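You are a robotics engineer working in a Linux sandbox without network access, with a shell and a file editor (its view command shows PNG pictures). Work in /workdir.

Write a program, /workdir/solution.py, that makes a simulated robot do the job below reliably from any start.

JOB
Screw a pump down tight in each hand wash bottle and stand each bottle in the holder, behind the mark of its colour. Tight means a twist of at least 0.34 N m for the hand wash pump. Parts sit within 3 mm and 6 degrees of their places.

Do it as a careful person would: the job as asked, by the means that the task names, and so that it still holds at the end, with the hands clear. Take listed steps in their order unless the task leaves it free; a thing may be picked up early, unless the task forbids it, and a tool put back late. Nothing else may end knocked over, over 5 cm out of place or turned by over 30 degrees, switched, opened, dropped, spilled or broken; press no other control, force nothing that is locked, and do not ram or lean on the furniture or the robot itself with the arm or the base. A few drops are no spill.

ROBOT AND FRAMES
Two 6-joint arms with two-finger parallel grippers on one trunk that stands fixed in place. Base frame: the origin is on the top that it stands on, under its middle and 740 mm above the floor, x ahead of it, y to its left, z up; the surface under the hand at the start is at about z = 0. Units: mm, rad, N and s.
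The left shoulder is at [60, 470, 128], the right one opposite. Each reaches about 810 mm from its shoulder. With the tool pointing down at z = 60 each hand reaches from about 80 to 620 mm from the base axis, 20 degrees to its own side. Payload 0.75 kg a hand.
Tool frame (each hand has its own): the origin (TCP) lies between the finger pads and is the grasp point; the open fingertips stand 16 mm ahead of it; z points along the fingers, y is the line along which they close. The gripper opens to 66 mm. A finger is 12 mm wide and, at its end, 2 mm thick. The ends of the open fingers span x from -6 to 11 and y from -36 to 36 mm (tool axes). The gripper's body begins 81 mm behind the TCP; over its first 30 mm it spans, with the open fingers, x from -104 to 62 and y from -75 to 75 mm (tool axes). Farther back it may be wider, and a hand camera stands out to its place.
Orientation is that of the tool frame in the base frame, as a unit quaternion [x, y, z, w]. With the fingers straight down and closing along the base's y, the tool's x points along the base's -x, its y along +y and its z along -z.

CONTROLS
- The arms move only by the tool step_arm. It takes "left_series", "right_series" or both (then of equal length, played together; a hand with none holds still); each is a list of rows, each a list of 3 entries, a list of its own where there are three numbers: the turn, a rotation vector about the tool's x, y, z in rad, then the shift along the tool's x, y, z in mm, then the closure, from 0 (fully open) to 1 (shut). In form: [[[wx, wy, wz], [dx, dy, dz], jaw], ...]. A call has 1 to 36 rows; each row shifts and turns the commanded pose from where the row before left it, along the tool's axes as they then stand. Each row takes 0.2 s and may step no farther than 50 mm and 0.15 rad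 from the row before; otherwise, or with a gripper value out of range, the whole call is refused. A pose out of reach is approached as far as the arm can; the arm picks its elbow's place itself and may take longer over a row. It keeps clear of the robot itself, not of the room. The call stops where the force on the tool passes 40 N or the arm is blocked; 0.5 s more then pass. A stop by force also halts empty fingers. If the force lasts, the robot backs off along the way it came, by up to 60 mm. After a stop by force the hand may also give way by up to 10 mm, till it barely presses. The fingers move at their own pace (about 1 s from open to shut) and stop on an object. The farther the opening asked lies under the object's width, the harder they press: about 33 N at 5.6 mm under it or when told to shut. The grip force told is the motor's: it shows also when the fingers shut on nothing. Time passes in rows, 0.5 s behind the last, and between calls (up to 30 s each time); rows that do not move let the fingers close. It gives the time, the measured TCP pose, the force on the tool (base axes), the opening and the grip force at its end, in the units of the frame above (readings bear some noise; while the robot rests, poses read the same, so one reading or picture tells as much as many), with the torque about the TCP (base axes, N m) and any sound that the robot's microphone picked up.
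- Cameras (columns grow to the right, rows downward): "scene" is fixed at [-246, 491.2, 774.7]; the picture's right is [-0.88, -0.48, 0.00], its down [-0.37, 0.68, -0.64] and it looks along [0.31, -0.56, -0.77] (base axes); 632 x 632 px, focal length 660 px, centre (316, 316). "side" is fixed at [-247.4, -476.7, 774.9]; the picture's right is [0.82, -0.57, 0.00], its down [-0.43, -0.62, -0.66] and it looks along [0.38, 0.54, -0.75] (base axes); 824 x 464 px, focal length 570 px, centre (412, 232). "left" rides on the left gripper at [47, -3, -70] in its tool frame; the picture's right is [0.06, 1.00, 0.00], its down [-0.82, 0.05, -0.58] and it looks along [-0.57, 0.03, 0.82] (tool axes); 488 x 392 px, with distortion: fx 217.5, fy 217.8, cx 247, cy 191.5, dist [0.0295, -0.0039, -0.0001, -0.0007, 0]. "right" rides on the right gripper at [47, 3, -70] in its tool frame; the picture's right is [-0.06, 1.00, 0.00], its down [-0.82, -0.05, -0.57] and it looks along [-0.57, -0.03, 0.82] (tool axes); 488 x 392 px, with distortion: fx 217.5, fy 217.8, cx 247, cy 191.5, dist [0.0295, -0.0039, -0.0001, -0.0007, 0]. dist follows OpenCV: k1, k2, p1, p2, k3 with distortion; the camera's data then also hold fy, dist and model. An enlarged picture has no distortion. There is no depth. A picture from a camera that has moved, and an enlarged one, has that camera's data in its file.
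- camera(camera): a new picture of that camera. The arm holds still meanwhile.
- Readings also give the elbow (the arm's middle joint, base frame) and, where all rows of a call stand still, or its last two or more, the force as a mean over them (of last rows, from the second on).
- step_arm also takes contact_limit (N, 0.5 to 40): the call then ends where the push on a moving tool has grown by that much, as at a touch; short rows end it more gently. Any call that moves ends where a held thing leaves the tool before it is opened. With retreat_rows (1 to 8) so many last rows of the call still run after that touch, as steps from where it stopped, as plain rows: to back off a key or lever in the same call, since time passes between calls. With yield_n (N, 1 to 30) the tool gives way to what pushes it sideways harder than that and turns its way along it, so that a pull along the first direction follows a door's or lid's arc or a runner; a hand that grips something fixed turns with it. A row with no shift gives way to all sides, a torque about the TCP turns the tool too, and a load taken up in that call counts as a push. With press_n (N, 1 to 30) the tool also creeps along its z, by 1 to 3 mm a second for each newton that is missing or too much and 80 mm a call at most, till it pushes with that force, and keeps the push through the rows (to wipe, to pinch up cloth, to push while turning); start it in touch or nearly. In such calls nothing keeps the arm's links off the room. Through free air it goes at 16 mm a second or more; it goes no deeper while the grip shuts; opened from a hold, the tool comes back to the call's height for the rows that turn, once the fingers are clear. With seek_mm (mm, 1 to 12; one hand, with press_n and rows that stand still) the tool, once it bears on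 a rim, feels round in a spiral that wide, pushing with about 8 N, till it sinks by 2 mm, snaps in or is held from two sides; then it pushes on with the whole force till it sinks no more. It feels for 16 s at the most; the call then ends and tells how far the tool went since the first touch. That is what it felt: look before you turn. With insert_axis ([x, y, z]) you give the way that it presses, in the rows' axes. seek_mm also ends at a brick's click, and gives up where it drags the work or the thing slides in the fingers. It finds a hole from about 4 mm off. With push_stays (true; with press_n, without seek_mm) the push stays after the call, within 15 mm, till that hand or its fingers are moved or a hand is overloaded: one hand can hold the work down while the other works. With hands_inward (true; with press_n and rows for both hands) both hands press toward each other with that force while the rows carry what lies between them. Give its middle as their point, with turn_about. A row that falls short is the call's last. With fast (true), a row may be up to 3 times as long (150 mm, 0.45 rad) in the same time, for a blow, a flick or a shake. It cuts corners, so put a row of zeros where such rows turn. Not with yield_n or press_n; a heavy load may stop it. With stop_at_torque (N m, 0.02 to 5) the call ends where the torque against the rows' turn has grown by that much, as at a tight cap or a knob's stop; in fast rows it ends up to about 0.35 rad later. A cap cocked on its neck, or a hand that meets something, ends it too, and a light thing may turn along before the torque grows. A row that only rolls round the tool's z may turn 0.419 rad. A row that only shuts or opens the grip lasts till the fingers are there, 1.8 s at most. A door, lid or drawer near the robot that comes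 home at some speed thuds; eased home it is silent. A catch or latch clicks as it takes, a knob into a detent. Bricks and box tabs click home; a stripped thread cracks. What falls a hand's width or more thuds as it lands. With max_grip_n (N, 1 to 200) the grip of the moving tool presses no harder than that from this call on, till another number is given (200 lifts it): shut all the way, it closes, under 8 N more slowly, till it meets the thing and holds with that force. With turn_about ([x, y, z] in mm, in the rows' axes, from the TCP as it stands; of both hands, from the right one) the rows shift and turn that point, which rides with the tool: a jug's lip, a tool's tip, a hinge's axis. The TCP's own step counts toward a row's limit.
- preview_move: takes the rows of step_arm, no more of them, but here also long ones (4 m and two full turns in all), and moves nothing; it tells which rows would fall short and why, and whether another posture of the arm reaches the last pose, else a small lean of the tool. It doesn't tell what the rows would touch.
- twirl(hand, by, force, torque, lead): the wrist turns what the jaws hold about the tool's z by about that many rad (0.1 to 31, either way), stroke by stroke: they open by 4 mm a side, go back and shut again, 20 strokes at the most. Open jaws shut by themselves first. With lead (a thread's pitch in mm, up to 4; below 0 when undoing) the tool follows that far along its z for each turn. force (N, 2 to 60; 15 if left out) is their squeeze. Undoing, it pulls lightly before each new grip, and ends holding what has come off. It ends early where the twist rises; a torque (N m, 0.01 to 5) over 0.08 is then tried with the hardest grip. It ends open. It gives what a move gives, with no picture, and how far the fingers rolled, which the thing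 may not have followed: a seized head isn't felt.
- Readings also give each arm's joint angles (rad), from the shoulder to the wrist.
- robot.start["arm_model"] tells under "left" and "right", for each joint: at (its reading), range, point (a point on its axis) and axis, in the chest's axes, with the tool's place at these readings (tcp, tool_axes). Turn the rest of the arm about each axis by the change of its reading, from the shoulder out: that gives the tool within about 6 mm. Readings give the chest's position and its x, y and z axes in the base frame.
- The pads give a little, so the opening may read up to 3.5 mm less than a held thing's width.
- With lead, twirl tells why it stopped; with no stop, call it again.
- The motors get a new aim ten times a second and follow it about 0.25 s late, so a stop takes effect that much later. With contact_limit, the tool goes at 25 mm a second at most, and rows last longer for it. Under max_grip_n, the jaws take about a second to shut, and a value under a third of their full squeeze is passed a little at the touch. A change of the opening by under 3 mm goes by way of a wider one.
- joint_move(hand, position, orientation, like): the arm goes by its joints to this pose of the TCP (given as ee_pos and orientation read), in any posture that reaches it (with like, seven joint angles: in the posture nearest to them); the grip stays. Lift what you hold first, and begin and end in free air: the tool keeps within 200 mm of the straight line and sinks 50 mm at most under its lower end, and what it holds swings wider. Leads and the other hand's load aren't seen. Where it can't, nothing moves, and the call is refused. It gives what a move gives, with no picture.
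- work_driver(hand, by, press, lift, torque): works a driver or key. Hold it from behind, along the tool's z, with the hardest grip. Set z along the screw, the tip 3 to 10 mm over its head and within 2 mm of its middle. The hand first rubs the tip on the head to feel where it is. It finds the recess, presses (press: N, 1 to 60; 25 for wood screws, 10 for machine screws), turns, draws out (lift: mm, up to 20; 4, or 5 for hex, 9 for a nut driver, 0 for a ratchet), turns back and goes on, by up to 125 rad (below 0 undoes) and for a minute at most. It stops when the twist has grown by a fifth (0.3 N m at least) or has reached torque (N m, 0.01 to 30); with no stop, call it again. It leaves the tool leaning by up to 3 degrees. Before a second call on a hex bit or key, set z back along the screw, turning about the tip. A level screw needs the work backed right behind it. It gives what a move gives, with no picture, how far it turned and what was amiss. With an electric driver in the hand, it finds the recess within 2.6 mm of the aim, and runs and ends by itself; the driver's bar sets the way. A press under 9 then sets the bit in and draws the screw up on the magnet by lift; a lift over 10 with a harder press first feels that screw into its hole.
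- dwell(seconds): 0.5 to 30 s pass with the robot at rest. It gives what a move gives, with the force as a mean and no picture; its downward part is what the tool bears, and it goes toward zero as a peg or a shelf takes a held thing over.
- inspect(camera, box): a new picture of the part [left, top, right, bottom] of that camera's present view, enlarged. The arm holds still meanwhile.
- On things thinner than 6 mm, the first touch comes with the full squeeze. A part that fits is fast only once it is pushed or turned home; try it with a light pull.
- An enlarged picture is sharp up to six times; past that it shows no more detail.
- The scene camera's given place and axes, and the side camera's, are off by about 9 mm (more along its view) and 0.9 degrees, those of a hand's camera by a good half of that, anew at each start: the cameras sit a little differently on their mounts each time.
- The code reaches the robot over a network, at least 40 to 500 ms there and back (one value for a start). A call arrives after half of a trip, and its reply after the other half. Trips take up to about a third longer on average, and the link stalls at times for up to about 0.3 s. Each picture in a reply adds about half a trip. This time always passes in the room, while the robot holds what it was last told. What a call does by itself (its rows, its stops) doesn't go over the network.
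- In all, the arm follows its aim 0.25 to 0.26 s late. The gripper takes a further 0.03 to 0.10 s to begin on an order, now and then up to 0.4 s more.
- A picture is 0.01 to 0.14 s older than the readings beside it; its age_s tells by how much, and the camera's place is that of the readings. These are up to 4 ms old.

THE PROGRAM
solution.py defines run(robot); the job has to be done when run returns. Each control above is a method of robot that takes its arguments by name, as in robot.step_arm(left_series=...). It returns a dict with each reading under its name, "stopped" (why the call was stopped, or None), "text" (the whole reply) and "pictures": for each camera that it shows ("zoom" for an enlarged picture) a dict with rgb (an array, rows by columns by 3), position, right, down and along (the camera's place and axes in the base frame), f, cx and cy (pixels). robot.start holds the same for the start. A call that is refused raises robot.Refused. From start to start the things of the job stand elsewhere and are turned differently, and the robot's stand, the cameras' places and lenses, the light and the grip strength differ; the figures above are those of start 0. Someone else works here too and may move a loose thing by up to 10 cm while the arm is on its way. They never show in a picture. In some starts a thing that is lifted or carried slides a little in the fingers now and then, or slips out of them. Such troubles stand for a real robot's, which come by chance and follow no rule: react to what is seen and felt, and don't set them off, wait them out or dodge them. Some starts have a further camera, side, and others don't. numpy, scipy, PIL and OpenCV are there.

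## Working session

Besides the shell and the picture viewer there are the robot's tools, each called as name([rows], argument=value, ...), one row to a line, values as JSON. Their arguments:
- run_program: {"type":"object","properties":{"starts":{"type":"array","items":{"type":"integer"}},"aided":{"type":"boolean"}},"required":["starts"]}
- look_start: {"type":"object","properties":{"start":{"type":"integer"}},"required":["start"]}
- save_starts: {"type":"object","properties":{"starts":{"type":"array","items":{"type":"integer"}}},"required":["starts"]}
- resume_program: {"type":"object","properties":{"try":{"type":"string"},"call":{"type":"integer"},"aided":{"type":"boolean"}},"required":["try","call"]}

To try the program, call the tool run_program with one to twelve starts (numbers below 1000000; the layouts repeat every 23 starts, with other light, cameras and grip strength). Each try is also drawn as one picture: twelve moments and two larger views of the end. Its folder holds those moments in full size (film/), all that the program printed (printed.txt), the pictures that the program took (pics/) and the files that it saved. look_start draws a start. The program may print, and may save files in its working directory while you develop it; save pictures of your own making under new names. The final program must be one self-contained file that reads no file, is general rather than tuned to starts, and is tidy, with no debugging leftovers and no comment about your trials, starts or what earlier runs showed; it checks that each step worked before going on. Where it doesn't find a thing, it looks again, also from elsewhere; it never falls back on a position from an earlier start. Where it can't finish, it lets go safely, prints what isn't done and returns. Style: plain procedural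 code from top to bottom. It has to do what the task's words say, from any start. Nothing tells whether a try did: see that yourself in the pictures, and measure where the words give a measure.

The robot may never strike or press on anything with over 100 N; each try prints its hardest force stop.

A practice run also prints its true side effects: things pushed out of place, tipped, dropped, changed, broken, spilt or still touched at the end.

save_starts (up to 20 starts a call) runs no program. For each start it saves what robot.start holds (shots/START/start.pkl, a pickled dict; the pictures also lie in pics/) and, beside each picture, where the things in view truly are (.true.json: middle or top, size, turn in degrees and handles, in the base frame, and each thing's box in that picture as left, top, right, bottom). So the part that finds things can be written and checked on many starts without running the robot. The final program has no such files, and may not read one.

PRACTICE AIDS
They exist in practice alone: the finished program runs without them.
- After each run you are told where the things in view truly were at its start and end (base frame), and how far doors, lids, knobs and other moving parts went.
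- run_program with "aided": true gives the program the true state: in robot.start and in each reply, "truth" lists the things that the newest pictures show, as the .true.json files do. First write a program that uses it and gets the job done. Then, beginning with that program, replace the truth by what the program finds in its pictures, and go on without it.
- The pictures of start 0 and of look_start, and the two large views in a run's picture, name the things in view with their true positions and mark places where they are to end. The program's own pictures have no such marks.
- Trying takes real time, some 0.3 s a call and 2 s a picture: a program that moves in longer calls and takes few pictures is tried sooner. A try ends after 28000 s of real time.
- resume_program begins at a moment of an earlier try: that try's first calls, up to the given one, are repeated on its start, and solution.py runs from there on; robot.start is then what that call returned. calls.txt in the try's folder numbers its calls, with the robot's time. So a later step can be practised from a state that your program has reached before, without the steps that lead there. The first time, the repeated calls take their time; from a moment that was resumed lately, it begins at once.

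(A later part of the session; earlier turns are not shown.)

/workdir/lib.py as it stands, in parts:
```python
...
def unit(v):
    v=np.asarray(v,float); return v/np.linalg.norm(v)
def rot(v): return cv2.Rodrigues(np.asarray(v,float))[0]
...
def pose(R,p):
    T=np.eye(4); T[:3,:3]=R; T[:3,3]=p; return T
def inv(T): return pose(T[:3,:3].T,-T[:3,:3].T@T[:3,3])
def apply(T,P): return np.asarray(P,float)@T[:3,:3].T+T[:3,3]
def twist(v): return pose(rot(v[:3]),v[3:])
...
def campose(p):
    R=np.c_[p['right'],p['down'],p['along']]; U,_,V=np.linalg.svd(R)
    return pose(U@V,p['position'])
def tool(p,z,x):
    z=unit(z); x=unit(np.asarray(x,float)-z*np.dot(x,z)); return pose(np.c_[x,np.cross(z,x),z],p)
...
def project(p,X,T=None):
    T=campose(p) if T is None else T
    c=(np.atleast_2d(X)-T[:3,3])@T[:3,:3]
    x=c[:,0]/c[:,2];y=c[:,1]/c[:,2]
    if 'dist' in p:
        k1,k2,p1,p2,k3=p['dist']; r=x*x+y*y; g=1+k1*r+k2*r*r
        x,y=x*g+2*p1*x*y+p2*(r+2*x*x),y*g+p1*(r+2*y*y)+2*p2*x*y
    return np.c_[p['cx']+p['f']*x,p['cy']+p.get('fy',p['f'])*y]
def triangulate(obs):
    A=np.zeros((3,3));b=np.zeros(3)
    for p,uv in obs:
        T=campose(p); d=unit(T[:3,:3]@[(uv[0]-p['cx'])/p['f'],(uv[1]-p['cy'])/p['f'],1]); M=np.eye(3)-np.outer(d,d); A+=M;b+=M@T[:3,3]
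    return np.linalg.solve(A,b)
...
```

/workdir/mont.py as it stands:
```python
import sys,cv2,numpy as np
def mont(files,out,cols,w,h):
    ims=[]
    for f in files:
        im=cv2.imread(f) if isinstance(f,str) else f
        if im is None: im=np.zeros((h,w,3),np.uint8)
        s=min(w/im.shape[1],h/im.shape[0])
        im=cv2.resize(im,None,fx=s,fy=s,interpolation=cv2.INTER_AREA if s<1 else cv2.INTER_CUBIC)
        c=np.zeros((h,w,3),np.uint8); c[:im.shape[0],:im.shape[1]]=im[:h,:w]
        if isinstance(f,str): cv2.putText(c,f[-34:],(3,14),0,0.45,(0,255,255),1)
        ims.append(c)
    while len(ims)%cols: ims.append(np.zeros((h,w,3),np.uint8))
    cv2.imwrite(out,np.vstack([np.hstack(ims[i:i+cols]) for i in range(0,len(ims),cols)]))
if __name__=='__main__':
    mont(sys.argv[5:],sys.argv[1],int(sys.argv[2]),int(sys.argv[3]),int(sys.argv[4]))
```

run_program(starts=[3,10], aided=true)

```text
start 3: the program ran to its end; ended at 314 s after 126 calls; force stops 0; side effects: none; picture: runs/008_start3/film.png
truly, at the start (base frame, mm): bottle holder middle [206.0, 40.0, 14.0], turned -84.0 degrees; hand wash bottle middle [193.0, -127.0, 56.0], turned -25.0 degrees; hand wash bottle middle [-3.0, 130.0, 56.0], turned -90.0 degrees; hand wash pump middle [204.0, 215.0, 11.0], turned -80.0 degrees; hand wash pump middle [175.0, -272.0, 11.0], turned -62.0 degrees; hand wash leaflet middle [421.0, -9.0, 133.0], turned -88.0 degrees
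truly, at the end (base frame, mm): bottle holder middle [115.0, 64.0, 14.0], turned -83.0 degrees; hand wash bottle middle [193.0, -127.0, 56.0], turned -25.0 degrees; hand wash bottle middle [-3.0, 130.0, 56.0], turned -90.0 degrees; hand wash pump middle [204.0, 215.0, 11.0], turned -80.0 degrees; hand wash pump middle [175.0, -272.0, 11.0], turned -62.0 degrees
 1.52  0.63  1.   -0.36  1.54  1.28] [-1.17  8.4  18.67  8.63  1.17  3.37] [ 1.  1. -1. -1. -1. -1.]
right 9 [ 1.38  0.48  1.29 -0.14  1.23 -0.94] [ 8.33 35.81 -0.19 -2.53  1.53  5.34] [-1. -1.  1.  1. -1. -1.]
right 10 [ 1.23  0.64  0.77 -0.03  1.74 -0.83] [ 1.87  7.22 26.78 -3.69 -9.41 -8.62] [-1.  1. -1.  1.  1.  1.]
right 11 [ 1.33  0.53  1.01 -0.01  1.56 -0.14] [-4.79 36.04  4.22  2.98 -2.85 -7.75] [ 1. -1.  1.  1. -1.  1.]
right 12 [1.11 0.29 1.37 0.39 1.15 2.06] [ 5.25 32.82  0.19 -3.8   1.67 -1.13] [-1. -1.  1.  1. -1.  1.]
right 13 [ 1.41  0.18  1.6  -0.25  1.22  0.39] [-2.32 30.53 -0.3   5.31  0.15  4.43] [ 1. -1.  1. -1.  1. -1.]
right 14 [1.09 0.57 1.15 0.28 1.51 0.03] [ 3.25  9.5  16.21 -7.38 -3.48  3.92] [-1.  1. -1.  1.  1. -1.]
right 15 [1.28 0.49 1.   0.03 1.5  2.24] [-4.29 34.78 12.66  0.1   2.96 -4.55] [ 1. -1. -1. -1. -1.  1.]
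right 16 [1.22 0.53 1.18 0.1  1.38 1.49] [ 6.13  8.03  2.23 -3.56 -1.68  6.63] [-1.  1.  1.  1. -1. -1.]
right 17 [ 1.31  0.54  1.12 -0.02  1.52  0.62] [-4.77  8.92 17.04  1.48 -0.03  2.64] [ 1.  1. -1. -1.  1. -1.]
right 18 [ 1.39  0.99  0.35 -0.24  1.99 -0.97] [-5.5   9.44 21.19  3.25 -4.95  8.22] [ 1.  1. -1. -1.  1. -1.]
right 19 [ 1.31  0.63  0.97 -0.13  1.53  0.03] [ 2.16 39.24 -3.67  0.32  7.06 -4.87] [-1. -1.  1.  1. -1.  1.]
right 20 [ 1.46  0.64  0.79 -0.37  1.75 -1.22] [-5.64 28.55 22.72  5.69 -2.06  1.96] [ 1.  1. -1. -1.  1. -1.]
right 21 [ 1.37  0.7   0.71 -0.01  1.73  2.37] [ 5.97  8.26 18.13 -5.06 -0.35 -9.17] [-1.  1. -1.  1. -1.  1.]
right 22 [1.23 0.54 0.79 0.18 1.74 1.98] [ 3.58 39.82 -9.07 -0.42  8.44  7.73] [-1. -1.  1.  1.  1. -1.]
right 23 [ 1.25  0.39  1.36 -0.    1.32 -1.19] [-4.17 29.26  8.6  -0.89 -3.05  2.99] [ 1. -1.  1. -1. -1. -1.]
right 24 [ 1.33  0.07  1.84 -0.16  0.89  0.28] [-1.62 26.77 -2.21  4.69  7.55 -9.26] [ 1. -1.  1. -1. -1.  1.]
right 25 [ 1.35  0.83  0.68 -0.16  1.85 -1.03] [ -4.6   -2.19  45.91   1.8  -19.37   8.69] [ 1.  1. -1. -1.  1. -1.]
right 26 [ 1.28  0.55  0.93 -0.01  1.67 -0.77] [ 2.2  34.47  0.72  1.37  6.31 -2.55] [-1. -1.  1.  1. -1.  1.]
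right 27 [1.26 0.52 1.03 0.05 1.59 0.56] [ 7.66 31.31  8.53 -4.05 -0.6  -0.3 ] [-1. -1.  1.  1. -1.  1.]
right 28 [0.93 0.45 1.28 0.65 1.37 2.26] [ 3.35 31.28  3.68 -5.37 -1.77 -5.33] [-1. -1.  1.  1. -1.  1.]
right 29 [1.33 0.52 1.14 0.03 1.51 0.17] [-1.45 10.14 16.93  1.05 -1.74  1.59] [ 1.  1. -1. -1.  1. -1.]
right 30 [ 0.98  0.37  1.27  0.32  1.52 -1.2 ] [ 2.87 26.95 12.18 -5.55 -5.75  4.28] [-1. -1.  1.  1.  1. -1.]

start 10: the program crashed; ended at 0 s after 1 calls; force stops 0; side effects: none; picture: runs/008_start10/film.png
truly, at the start (base frame, mm): bottle holder middle [185.0, 23.0, 14.0], turned -82.0 degrees; hand wash bottle middle [170.0, -152.0, 56.0], turned 174.0 degrees; hand wash bottle middle [15.0, 145.0, 56.0], turned -94.0 degrees; hand wash pump middle [130.0, 207.0, 11.0], turned -89.0 degrees; hand wash pump middle [144.0, -302.0, 11.0], turned -48.0 degrees; hand wash leaflet middle [381.0, 108.0, 133.0], turned -87.0 degrees
truly, at the end (base frame, mm): bottle holder middle [185.0, 23.0, 14.0], turned -82.0 degrees; hand wash bottle middle [170.0, -152.0, 56.0], turned 174.0 degrees; hand wash bottle middle [15.0, 145.0, 56.0], turned -94.0 degrees; hand wash pump middle [130.0, 207.0, 11.0], turned -89.0 degrees; hand wash pump middle [144.0, -302.0, 11.0], turned -48.0 degrees; hand wash leaflet middle [381.0, 108.0, 133.0], turned -87.0 degrees
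Traceback (most recent call last):
  File "solution.py", line 10, in run
    T=read(s,h); T[2,3]=330; jmove(robot,h,T); r=jmove(robot,h,park[h])
                             ~~~~~^^^^^^^^^^^
  File "/workdir/lib.py", line 72, in jmove
    return robot.joint_move(hand=h,position=T[:3,3].tolist(),orientation=Rot.from_matrix(T[:3,:3]).as_quat().tolist(),**kw)
           ~~~~~~~~~~~~~~~~^^^^^^^^^^^^^^^^^^^^^^^^^^^^^^^^^^^^^^^^^^^^^^^^^^^^^^^^^^^^^^^^^^^^^^^^^^^^^^^^^^^^^^^^^^^^^^^^
Refused: it found no way there; nothing moved
```

```bash
cd /workdir; cat > t.py <<'E'
from lib import *
from mont import mont
s,data=pickle.load(open('runs/008_start3/cal.pkl','rb'))
ims=[]
box=np.array([[-95,-50,14],[95,-50,14],[95,50,14],[-95,50,14],[-95,-50,14]])
last=None
for i,d in enumerate(data):
    H=[t for t in d['r']['truth'] if 'holder' in t['name']]
    if H and H[0]['centre']!=last: last=H[0]['centre']; print(i,d['r']['time_s'],H[0])
    if H: HH=H[0]
    T=pose(rot([0,0,np.radians(HH['yaw'])]),HH['centre'])
    im=d['p']['rgb'][...,::-1].copy(); cv2.polylines(im,[project(d['p'],apply(T,box)).astype(np.int32)],False,(0,255,0),1)
    ims.append(im)
mont(ims[::4],'v/a.png',4,488,392)
E
python3 t.py
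```

```text
0 12.0 {'name': 'bottle holder', 'centre': [206.0, 40.0, 14.0], 'size': [190.0, 100.0, 28.0], 'yaw': -84.0, 'tilt': 0, 'foot_top_z': [0.0, 28.0]}
8 55.4 {'name': 'bottle holder', 'centre': [115.0, 64.0, 14.0], 'size': [190.0, 100.0, 28.0], 'yaw': -83.0, 'tilt': 0, 'foot_top_z': [0.0, 28.0]}
```

View /workdir/v/a.png

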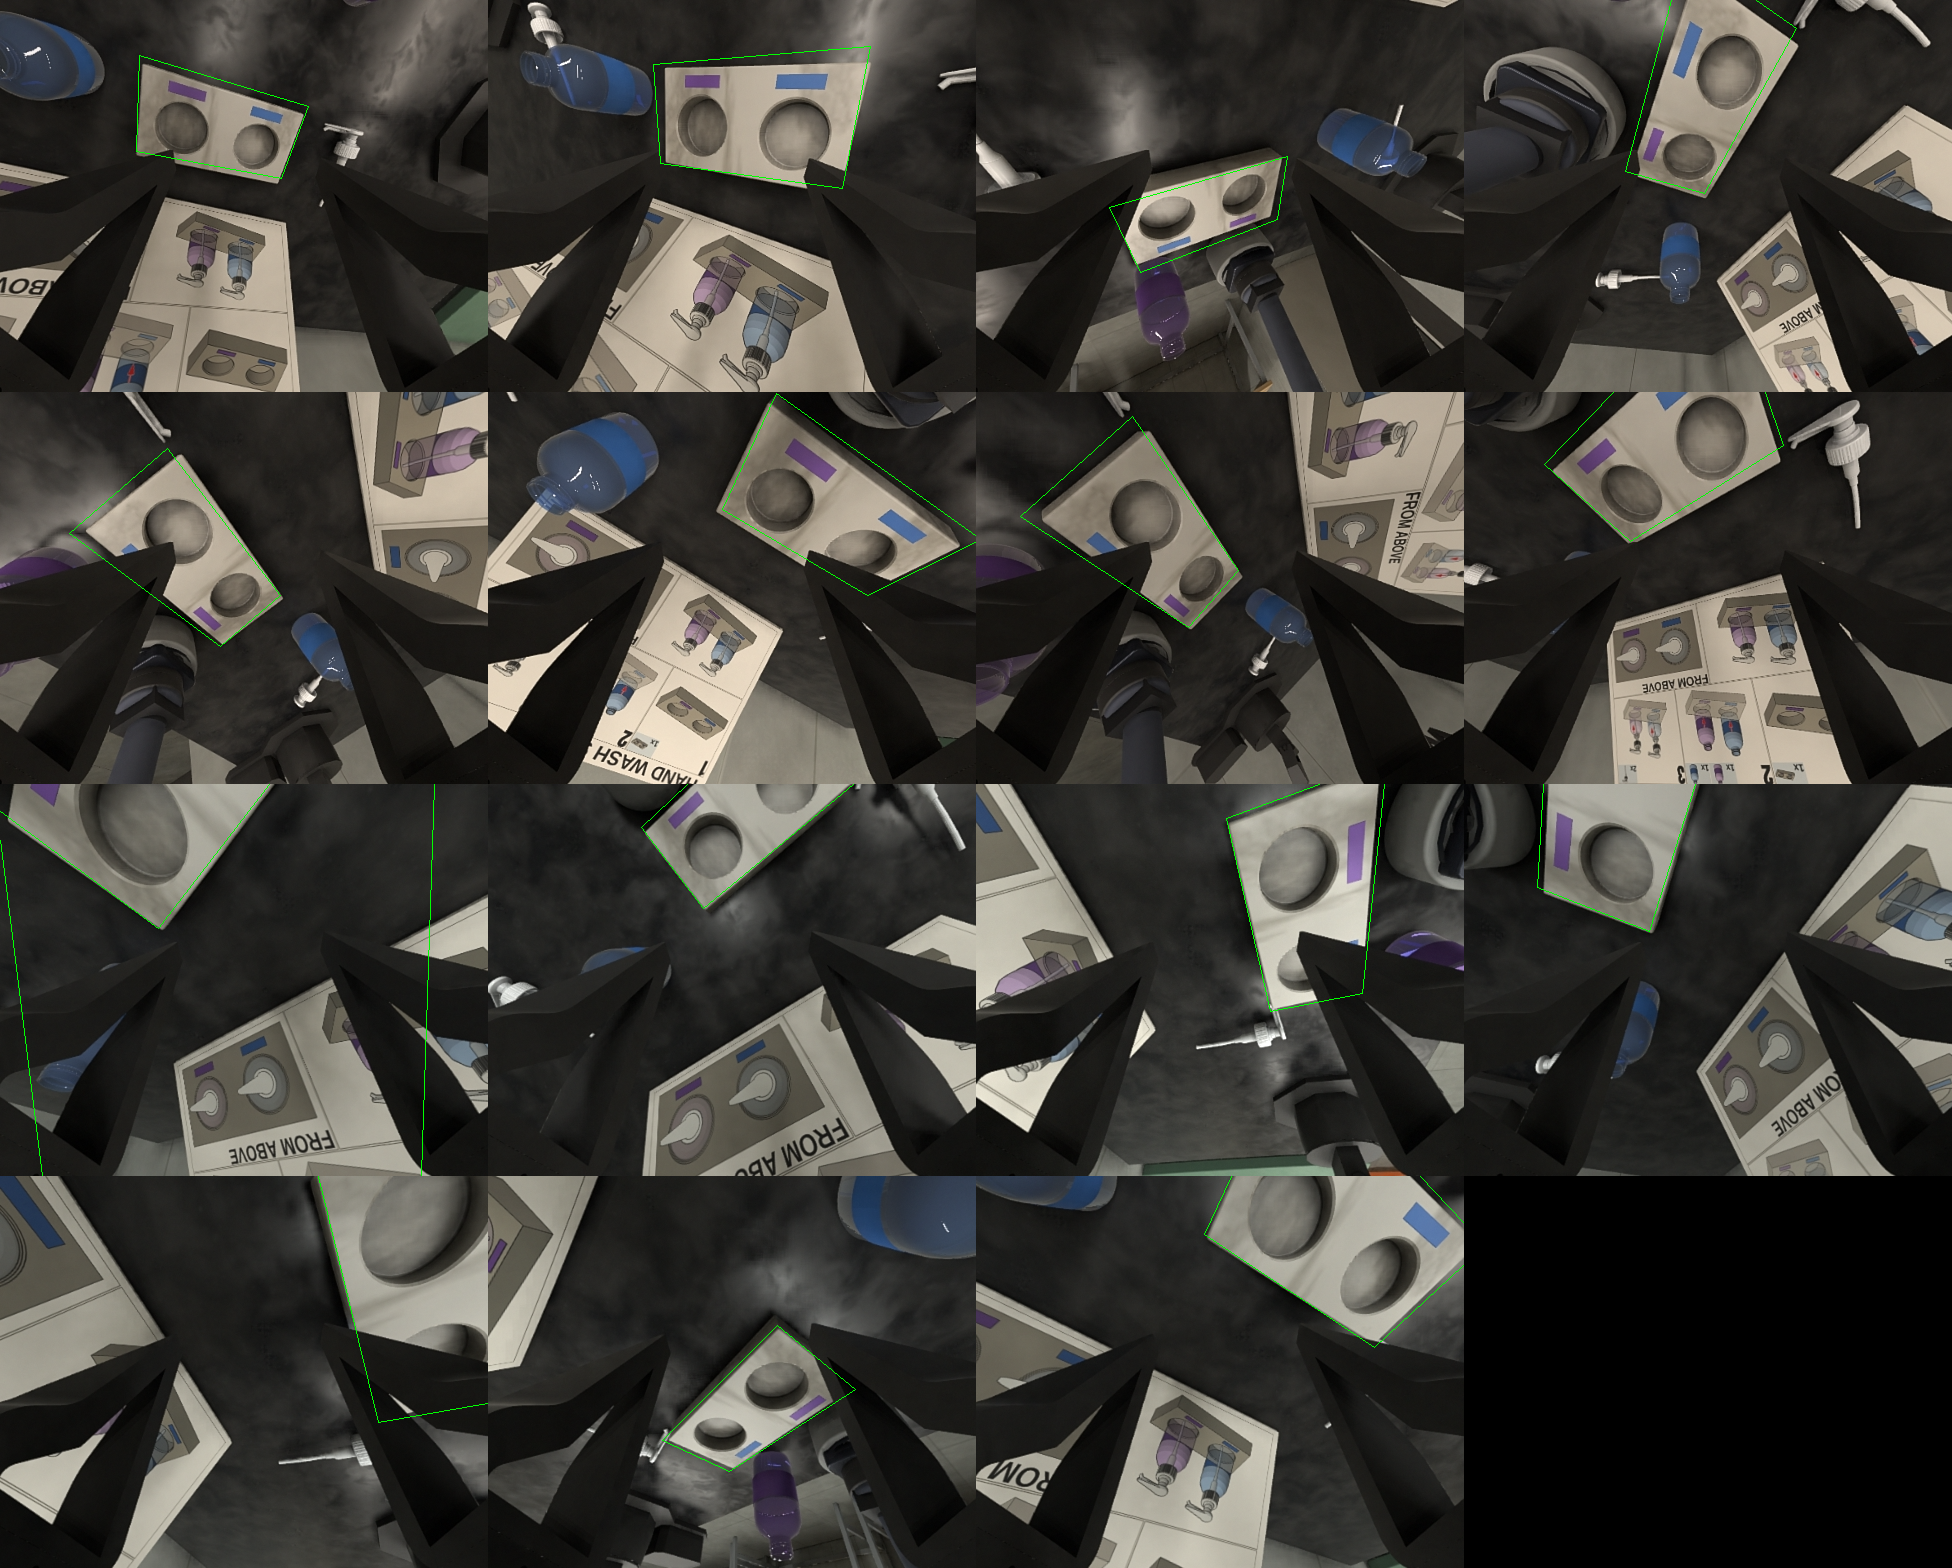

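```bash
cd /workdir; cat >> lib.py <<'E'
import json
def loadpic(path):
    p=json.load(open(path.replace('.png','.json')))
    p={k:(np.array(v) if isinstance(v,list) else v) for k,v in p.items()}
    p['rgb']=cv2.imread(path)[...,::-1].copy(); return p
def planeview(p,T,ext,res,C=None):
    xs=np.arange(ext[0],ext[1],1/res); ys=np.arange(ext[3],ext[2],-1/res)
    X,Y=np.meshgrid(xs,ys); uv=project(p,apply(T,np.c_[X.ravel(),Y.ravel(),0*X.ravel()]),C).astype(np.float32)
    return cv2.remap(p['rgb'],uv[:,0].reshape(X.shape),uv[:,1].reshape(X.shape),cv2.INTER_CUBIC)
def grid(im,ext,res,step=10):
    im=im[...,::-1].copy(); g=im.copy()
    for x in range(int(np.ceil(ext[0]/step))*step,int(ext[1])+1,step):
        u=int(round((x-ext[0])*res)); cv2.line(g,(u,0),(u,im.shape[0]),(0,255,0),1); cv2.putText(im,str(x),(u+1,10),0,0.35,(0,255,255))
    for y in range(int(np.ceil(ext[2]/step))*step,int(ext[3])+1,step):
        v=int(round((ext[3]-y)*res)); cv2.line(g,(0,v),(im.shape[1],v),(0,255,0),1); cv2.putText(im,str(y),(1,v-1),0,0.35,(0,255,255))
    return cv2.addWeighted(g,0.25,im,0.75,0)
E
cat > t.py <<'E'
from lib import *
from mont import mont
from scipy.optimize import least_squares
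D='runs/005_start3/pics/'
H=pose(rot([0,0,np.radians(-84)]),[206,40,28])
ims=[]
for f,uv in (('008',[(57,521),(280,103),(526,165),(330,600)]),('015',[(399,71),(625,307),(447,392),(236,137)])):
    p=loadpic(D+f+'_zoom.png'); C0=campose(p)
    X=apply(H,[[-95,50,0],[95,50,0],[95,-50,0],[-95,-50,0]])
    print(project(p,X))
    sol=least_squares(lambda v:np.r_[(project(p,X,C0@twist(v))-uv).ravel(),v[:3]/0.01,v[3:]/6],np.zeros(6))
    print(sol.x*[57,57,57,1,1,1],sol.fun)
    C=C0@twist(sol.x); pickle.dump(C,open(f'C{f}.pkl','wb'))
    ext=[-105,105,-60,60]; ims.append(grid(planeview(p,H,ext,8,C),ext,8))
cv2.imwrite('v/a.png',np.vstack(ims))
E
python3 t.py
```

```text
[[ 65.06 481.75]
 [288.09  64.5 ]
 [535.06 127.65]
 [337.96 561.29]]
[ 0.63  0.13  0.17  1.23 -2.8  -2.76] [ 0.09  0.12 -0.22 -0.26  0.26  0.14 -0.11 -0.03  1.1   0.23  0.3   0.21 -0.47 -0.46]
[[390.57  66.36]
 [621.19 302.42]
 [448.02 385.58]
 [228.19 133.2 ]]
[-0.06 -0.81 -0.48 12.09 -2.29 -4.33] [-0.67 -0.04 -0.69  1.98  2.35 -1.49 -1.07 -0.47 -0.1  -1.42 -0.83  2.02 -0.38 -0.72]
```

View /workdir/v/a.png

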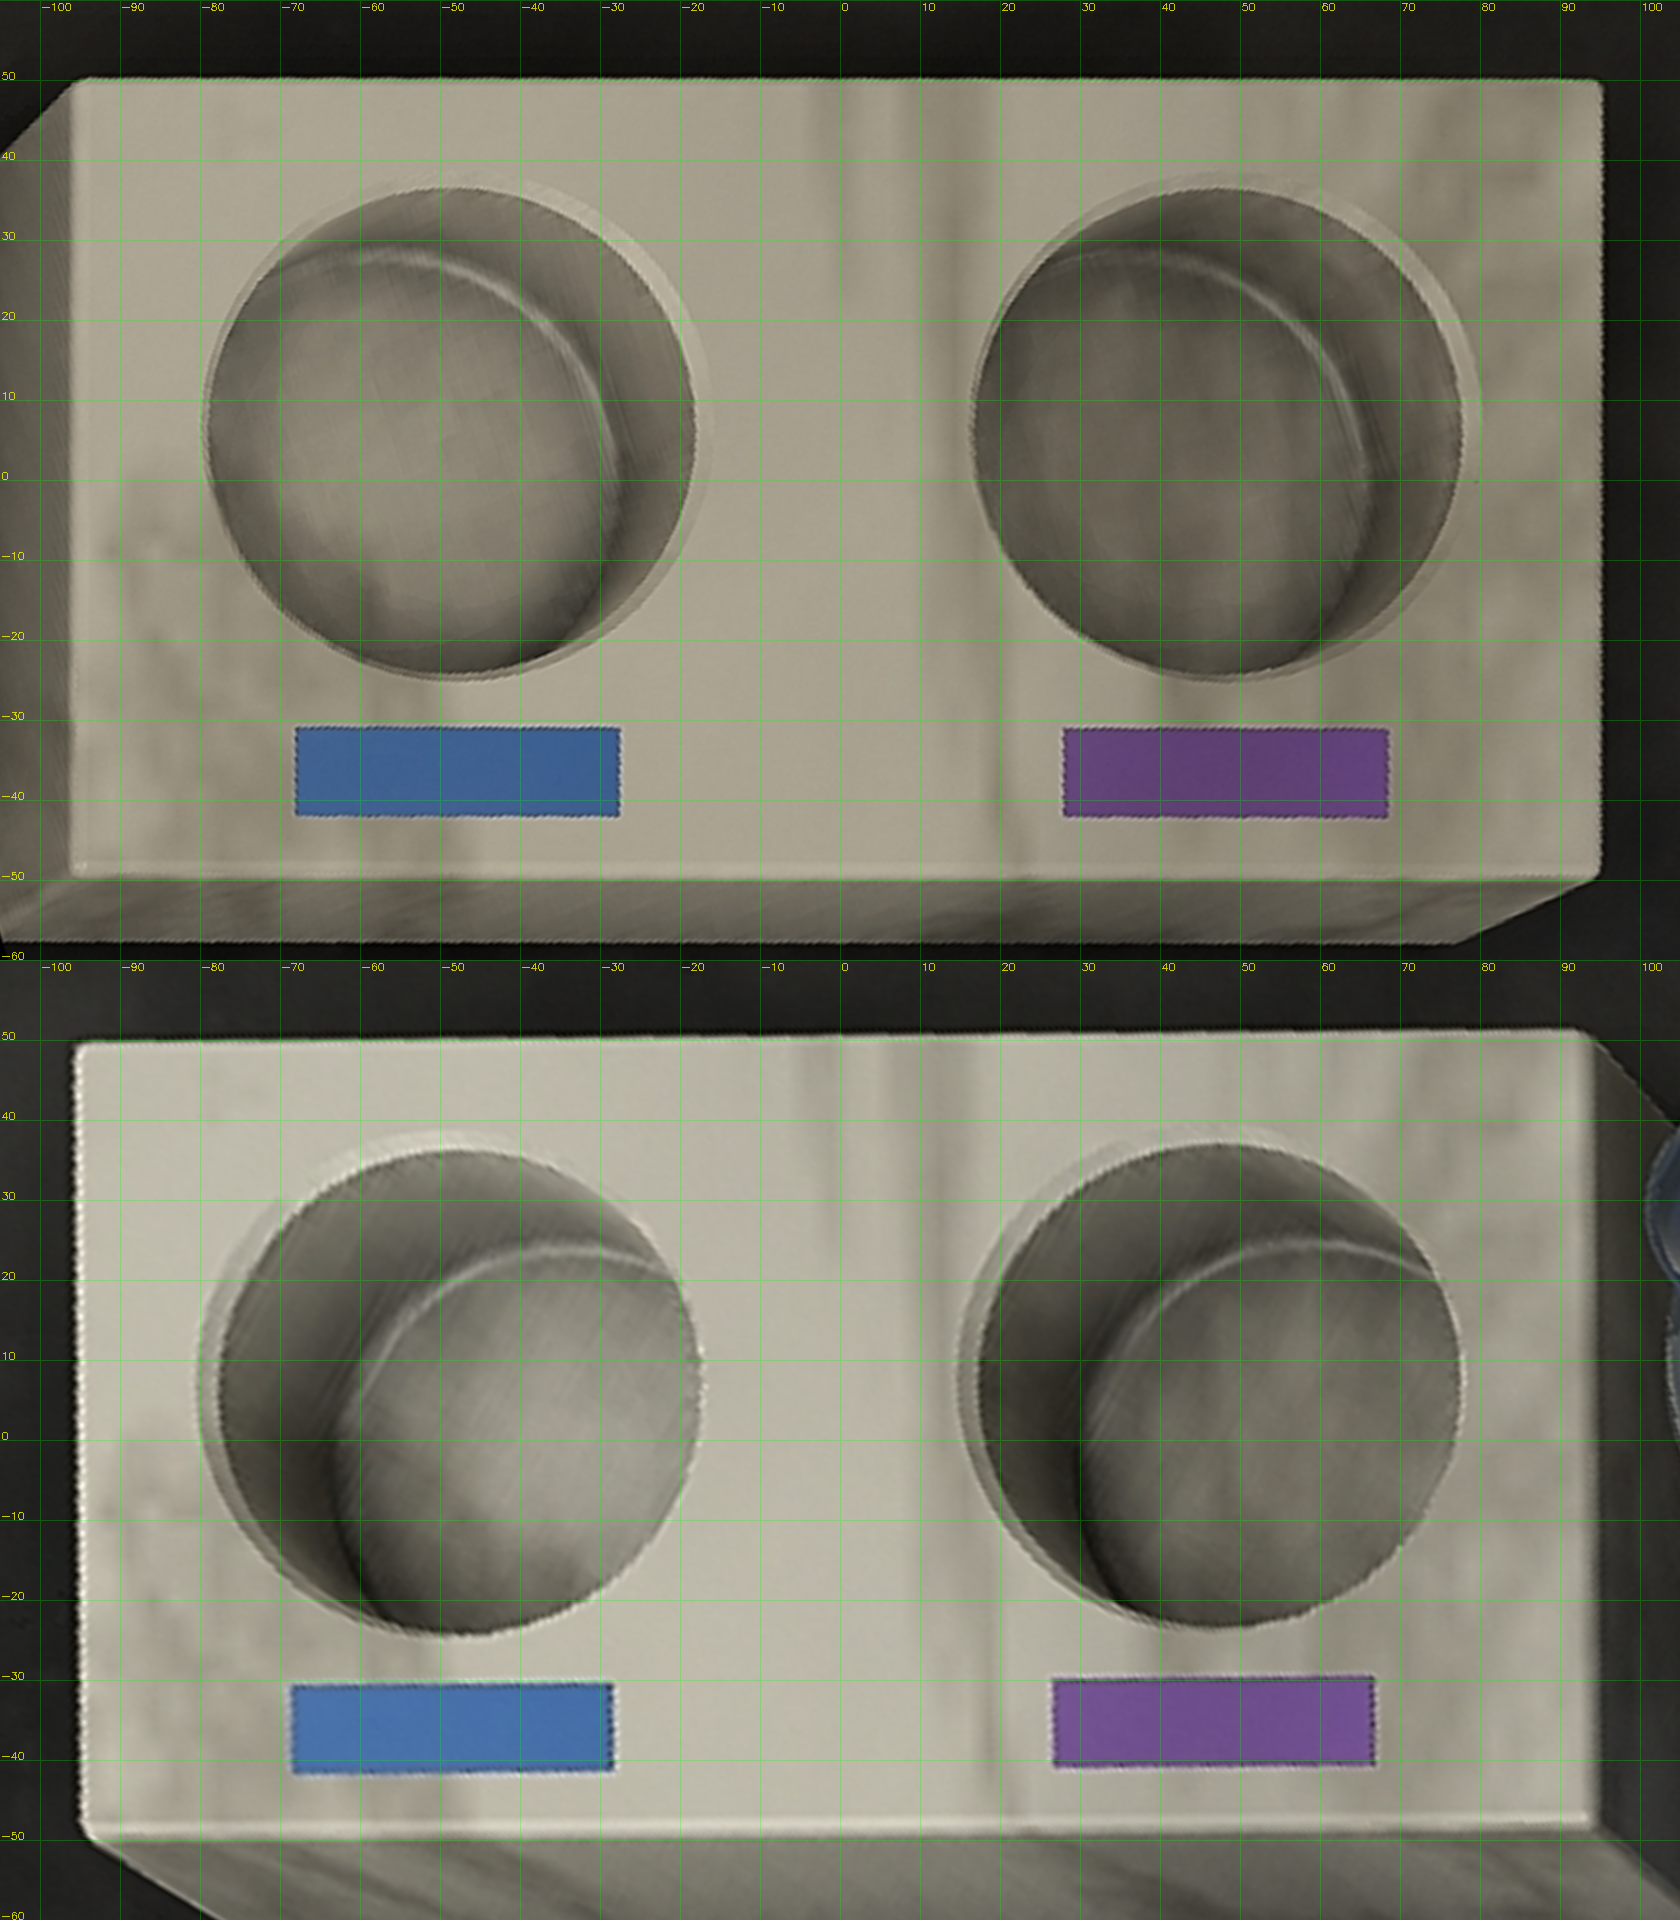

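```bash
cd /workdir; cat > t.py <<'E'
from lib import *
from mont import mont
D='runs/005_start3/pics/'
Cs=pickle.load(open('C008.pkl','rb'));Cd=pickle.load(open('C015.pkl','rb'))
def lp(f,C):
    p=loadpic(D+f+'_zoom.png'); p['position']=C[:3,3]; p['right'],p['down'],p['along']=C[:3,:3].T; return p
a,b=lp('012',Cs),lp('018',Cd)
def tri(u,v): return triangulate([(a,np.array(u)-[0,632]),(b,np.array(v)-[824,464])])
tip=tri((39,984),(1387,609)); j=tri((253,1046),(1244,662)); top=tri((525,1112),(1068,742)); noz=tri((597,974),(1140,845)); sp=tri((561,972),(1155,829))
print(tip,j,top,noz,sp)
ax=unit(top-j); print(ax,np.degrees(np.arcsin(ax[2])))
xx=unit((noz-top)-ax*((noz-top)@ax)); print(xx)
P=tool(top,ax,xx)
print('local',apply(inv(P),[tip,j,noz,sp]))
ims=[]
for p in(a,b):
    v=unit(top-40*ax-p['position']); y=unit(np.cross(v,ax)); 
    if y@xx<0:y=-y
    T=pose(np.c_[ax,y,np.cross(ax,y)],top); ext=[-135,10,-22,48]
    print('angle view-axis',np.degrees(np.arcsin(v@ax)),'nozzle',np.degrees(np.arccos(y@xx)))
    ims.append(grid(planeview(p,T,ext,12),ext,12,5))
cv2.imwrite('v/a.png',np.vstack(ims))
ims=[]
for f,C,xy in(('009',Cs,(193,-127)),('016',Cd,(193,-127))):
    p=lp(f,C); v=np.r_[xy,0]-p['position']; v[2]=0; v=unit(v); x=np.cross(v,[0,0,1]); T=pose(np.c_[x,[0,0,1],-v],np.r_[xy,0]); ext=[-35,35,-45,135]
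    ims.append(grid(np.clip(planeview(p,T,ext,8)*1.8,0,255).astype(np.uint8),ext,8,5)); d=np.r_[xy,50]-p['position']; print(-d[2]/np.hypot(*d[:2]))
cv2.imwrite('v/b.png',np.hstack(ims))
E
python3 t.py
```

```text
[264.78 237.19  14.34] [208.02 230.48  15.56] [139.75 218.77  14.46] [146.31 176.96   2.07] [153.68 180.6    3.5 ]
[-0.99 -0.17 -0.02] -0.911539560098215
[ 0.17 -0.95 -0.28]
local [[   3.46   -1.21 -126.33]
 [   0.     -0.    -69.27]
 [  44.09   -0.      0.81]
 [  41.48    0.59   -7.1 ]]
angle view-axis -17.07551345273021 nozzle 35.81594112560618
angle view-axis -25.02855114232291 nozzle 26.281693068140548
1.1423580590489162
1.2511673204147233
```

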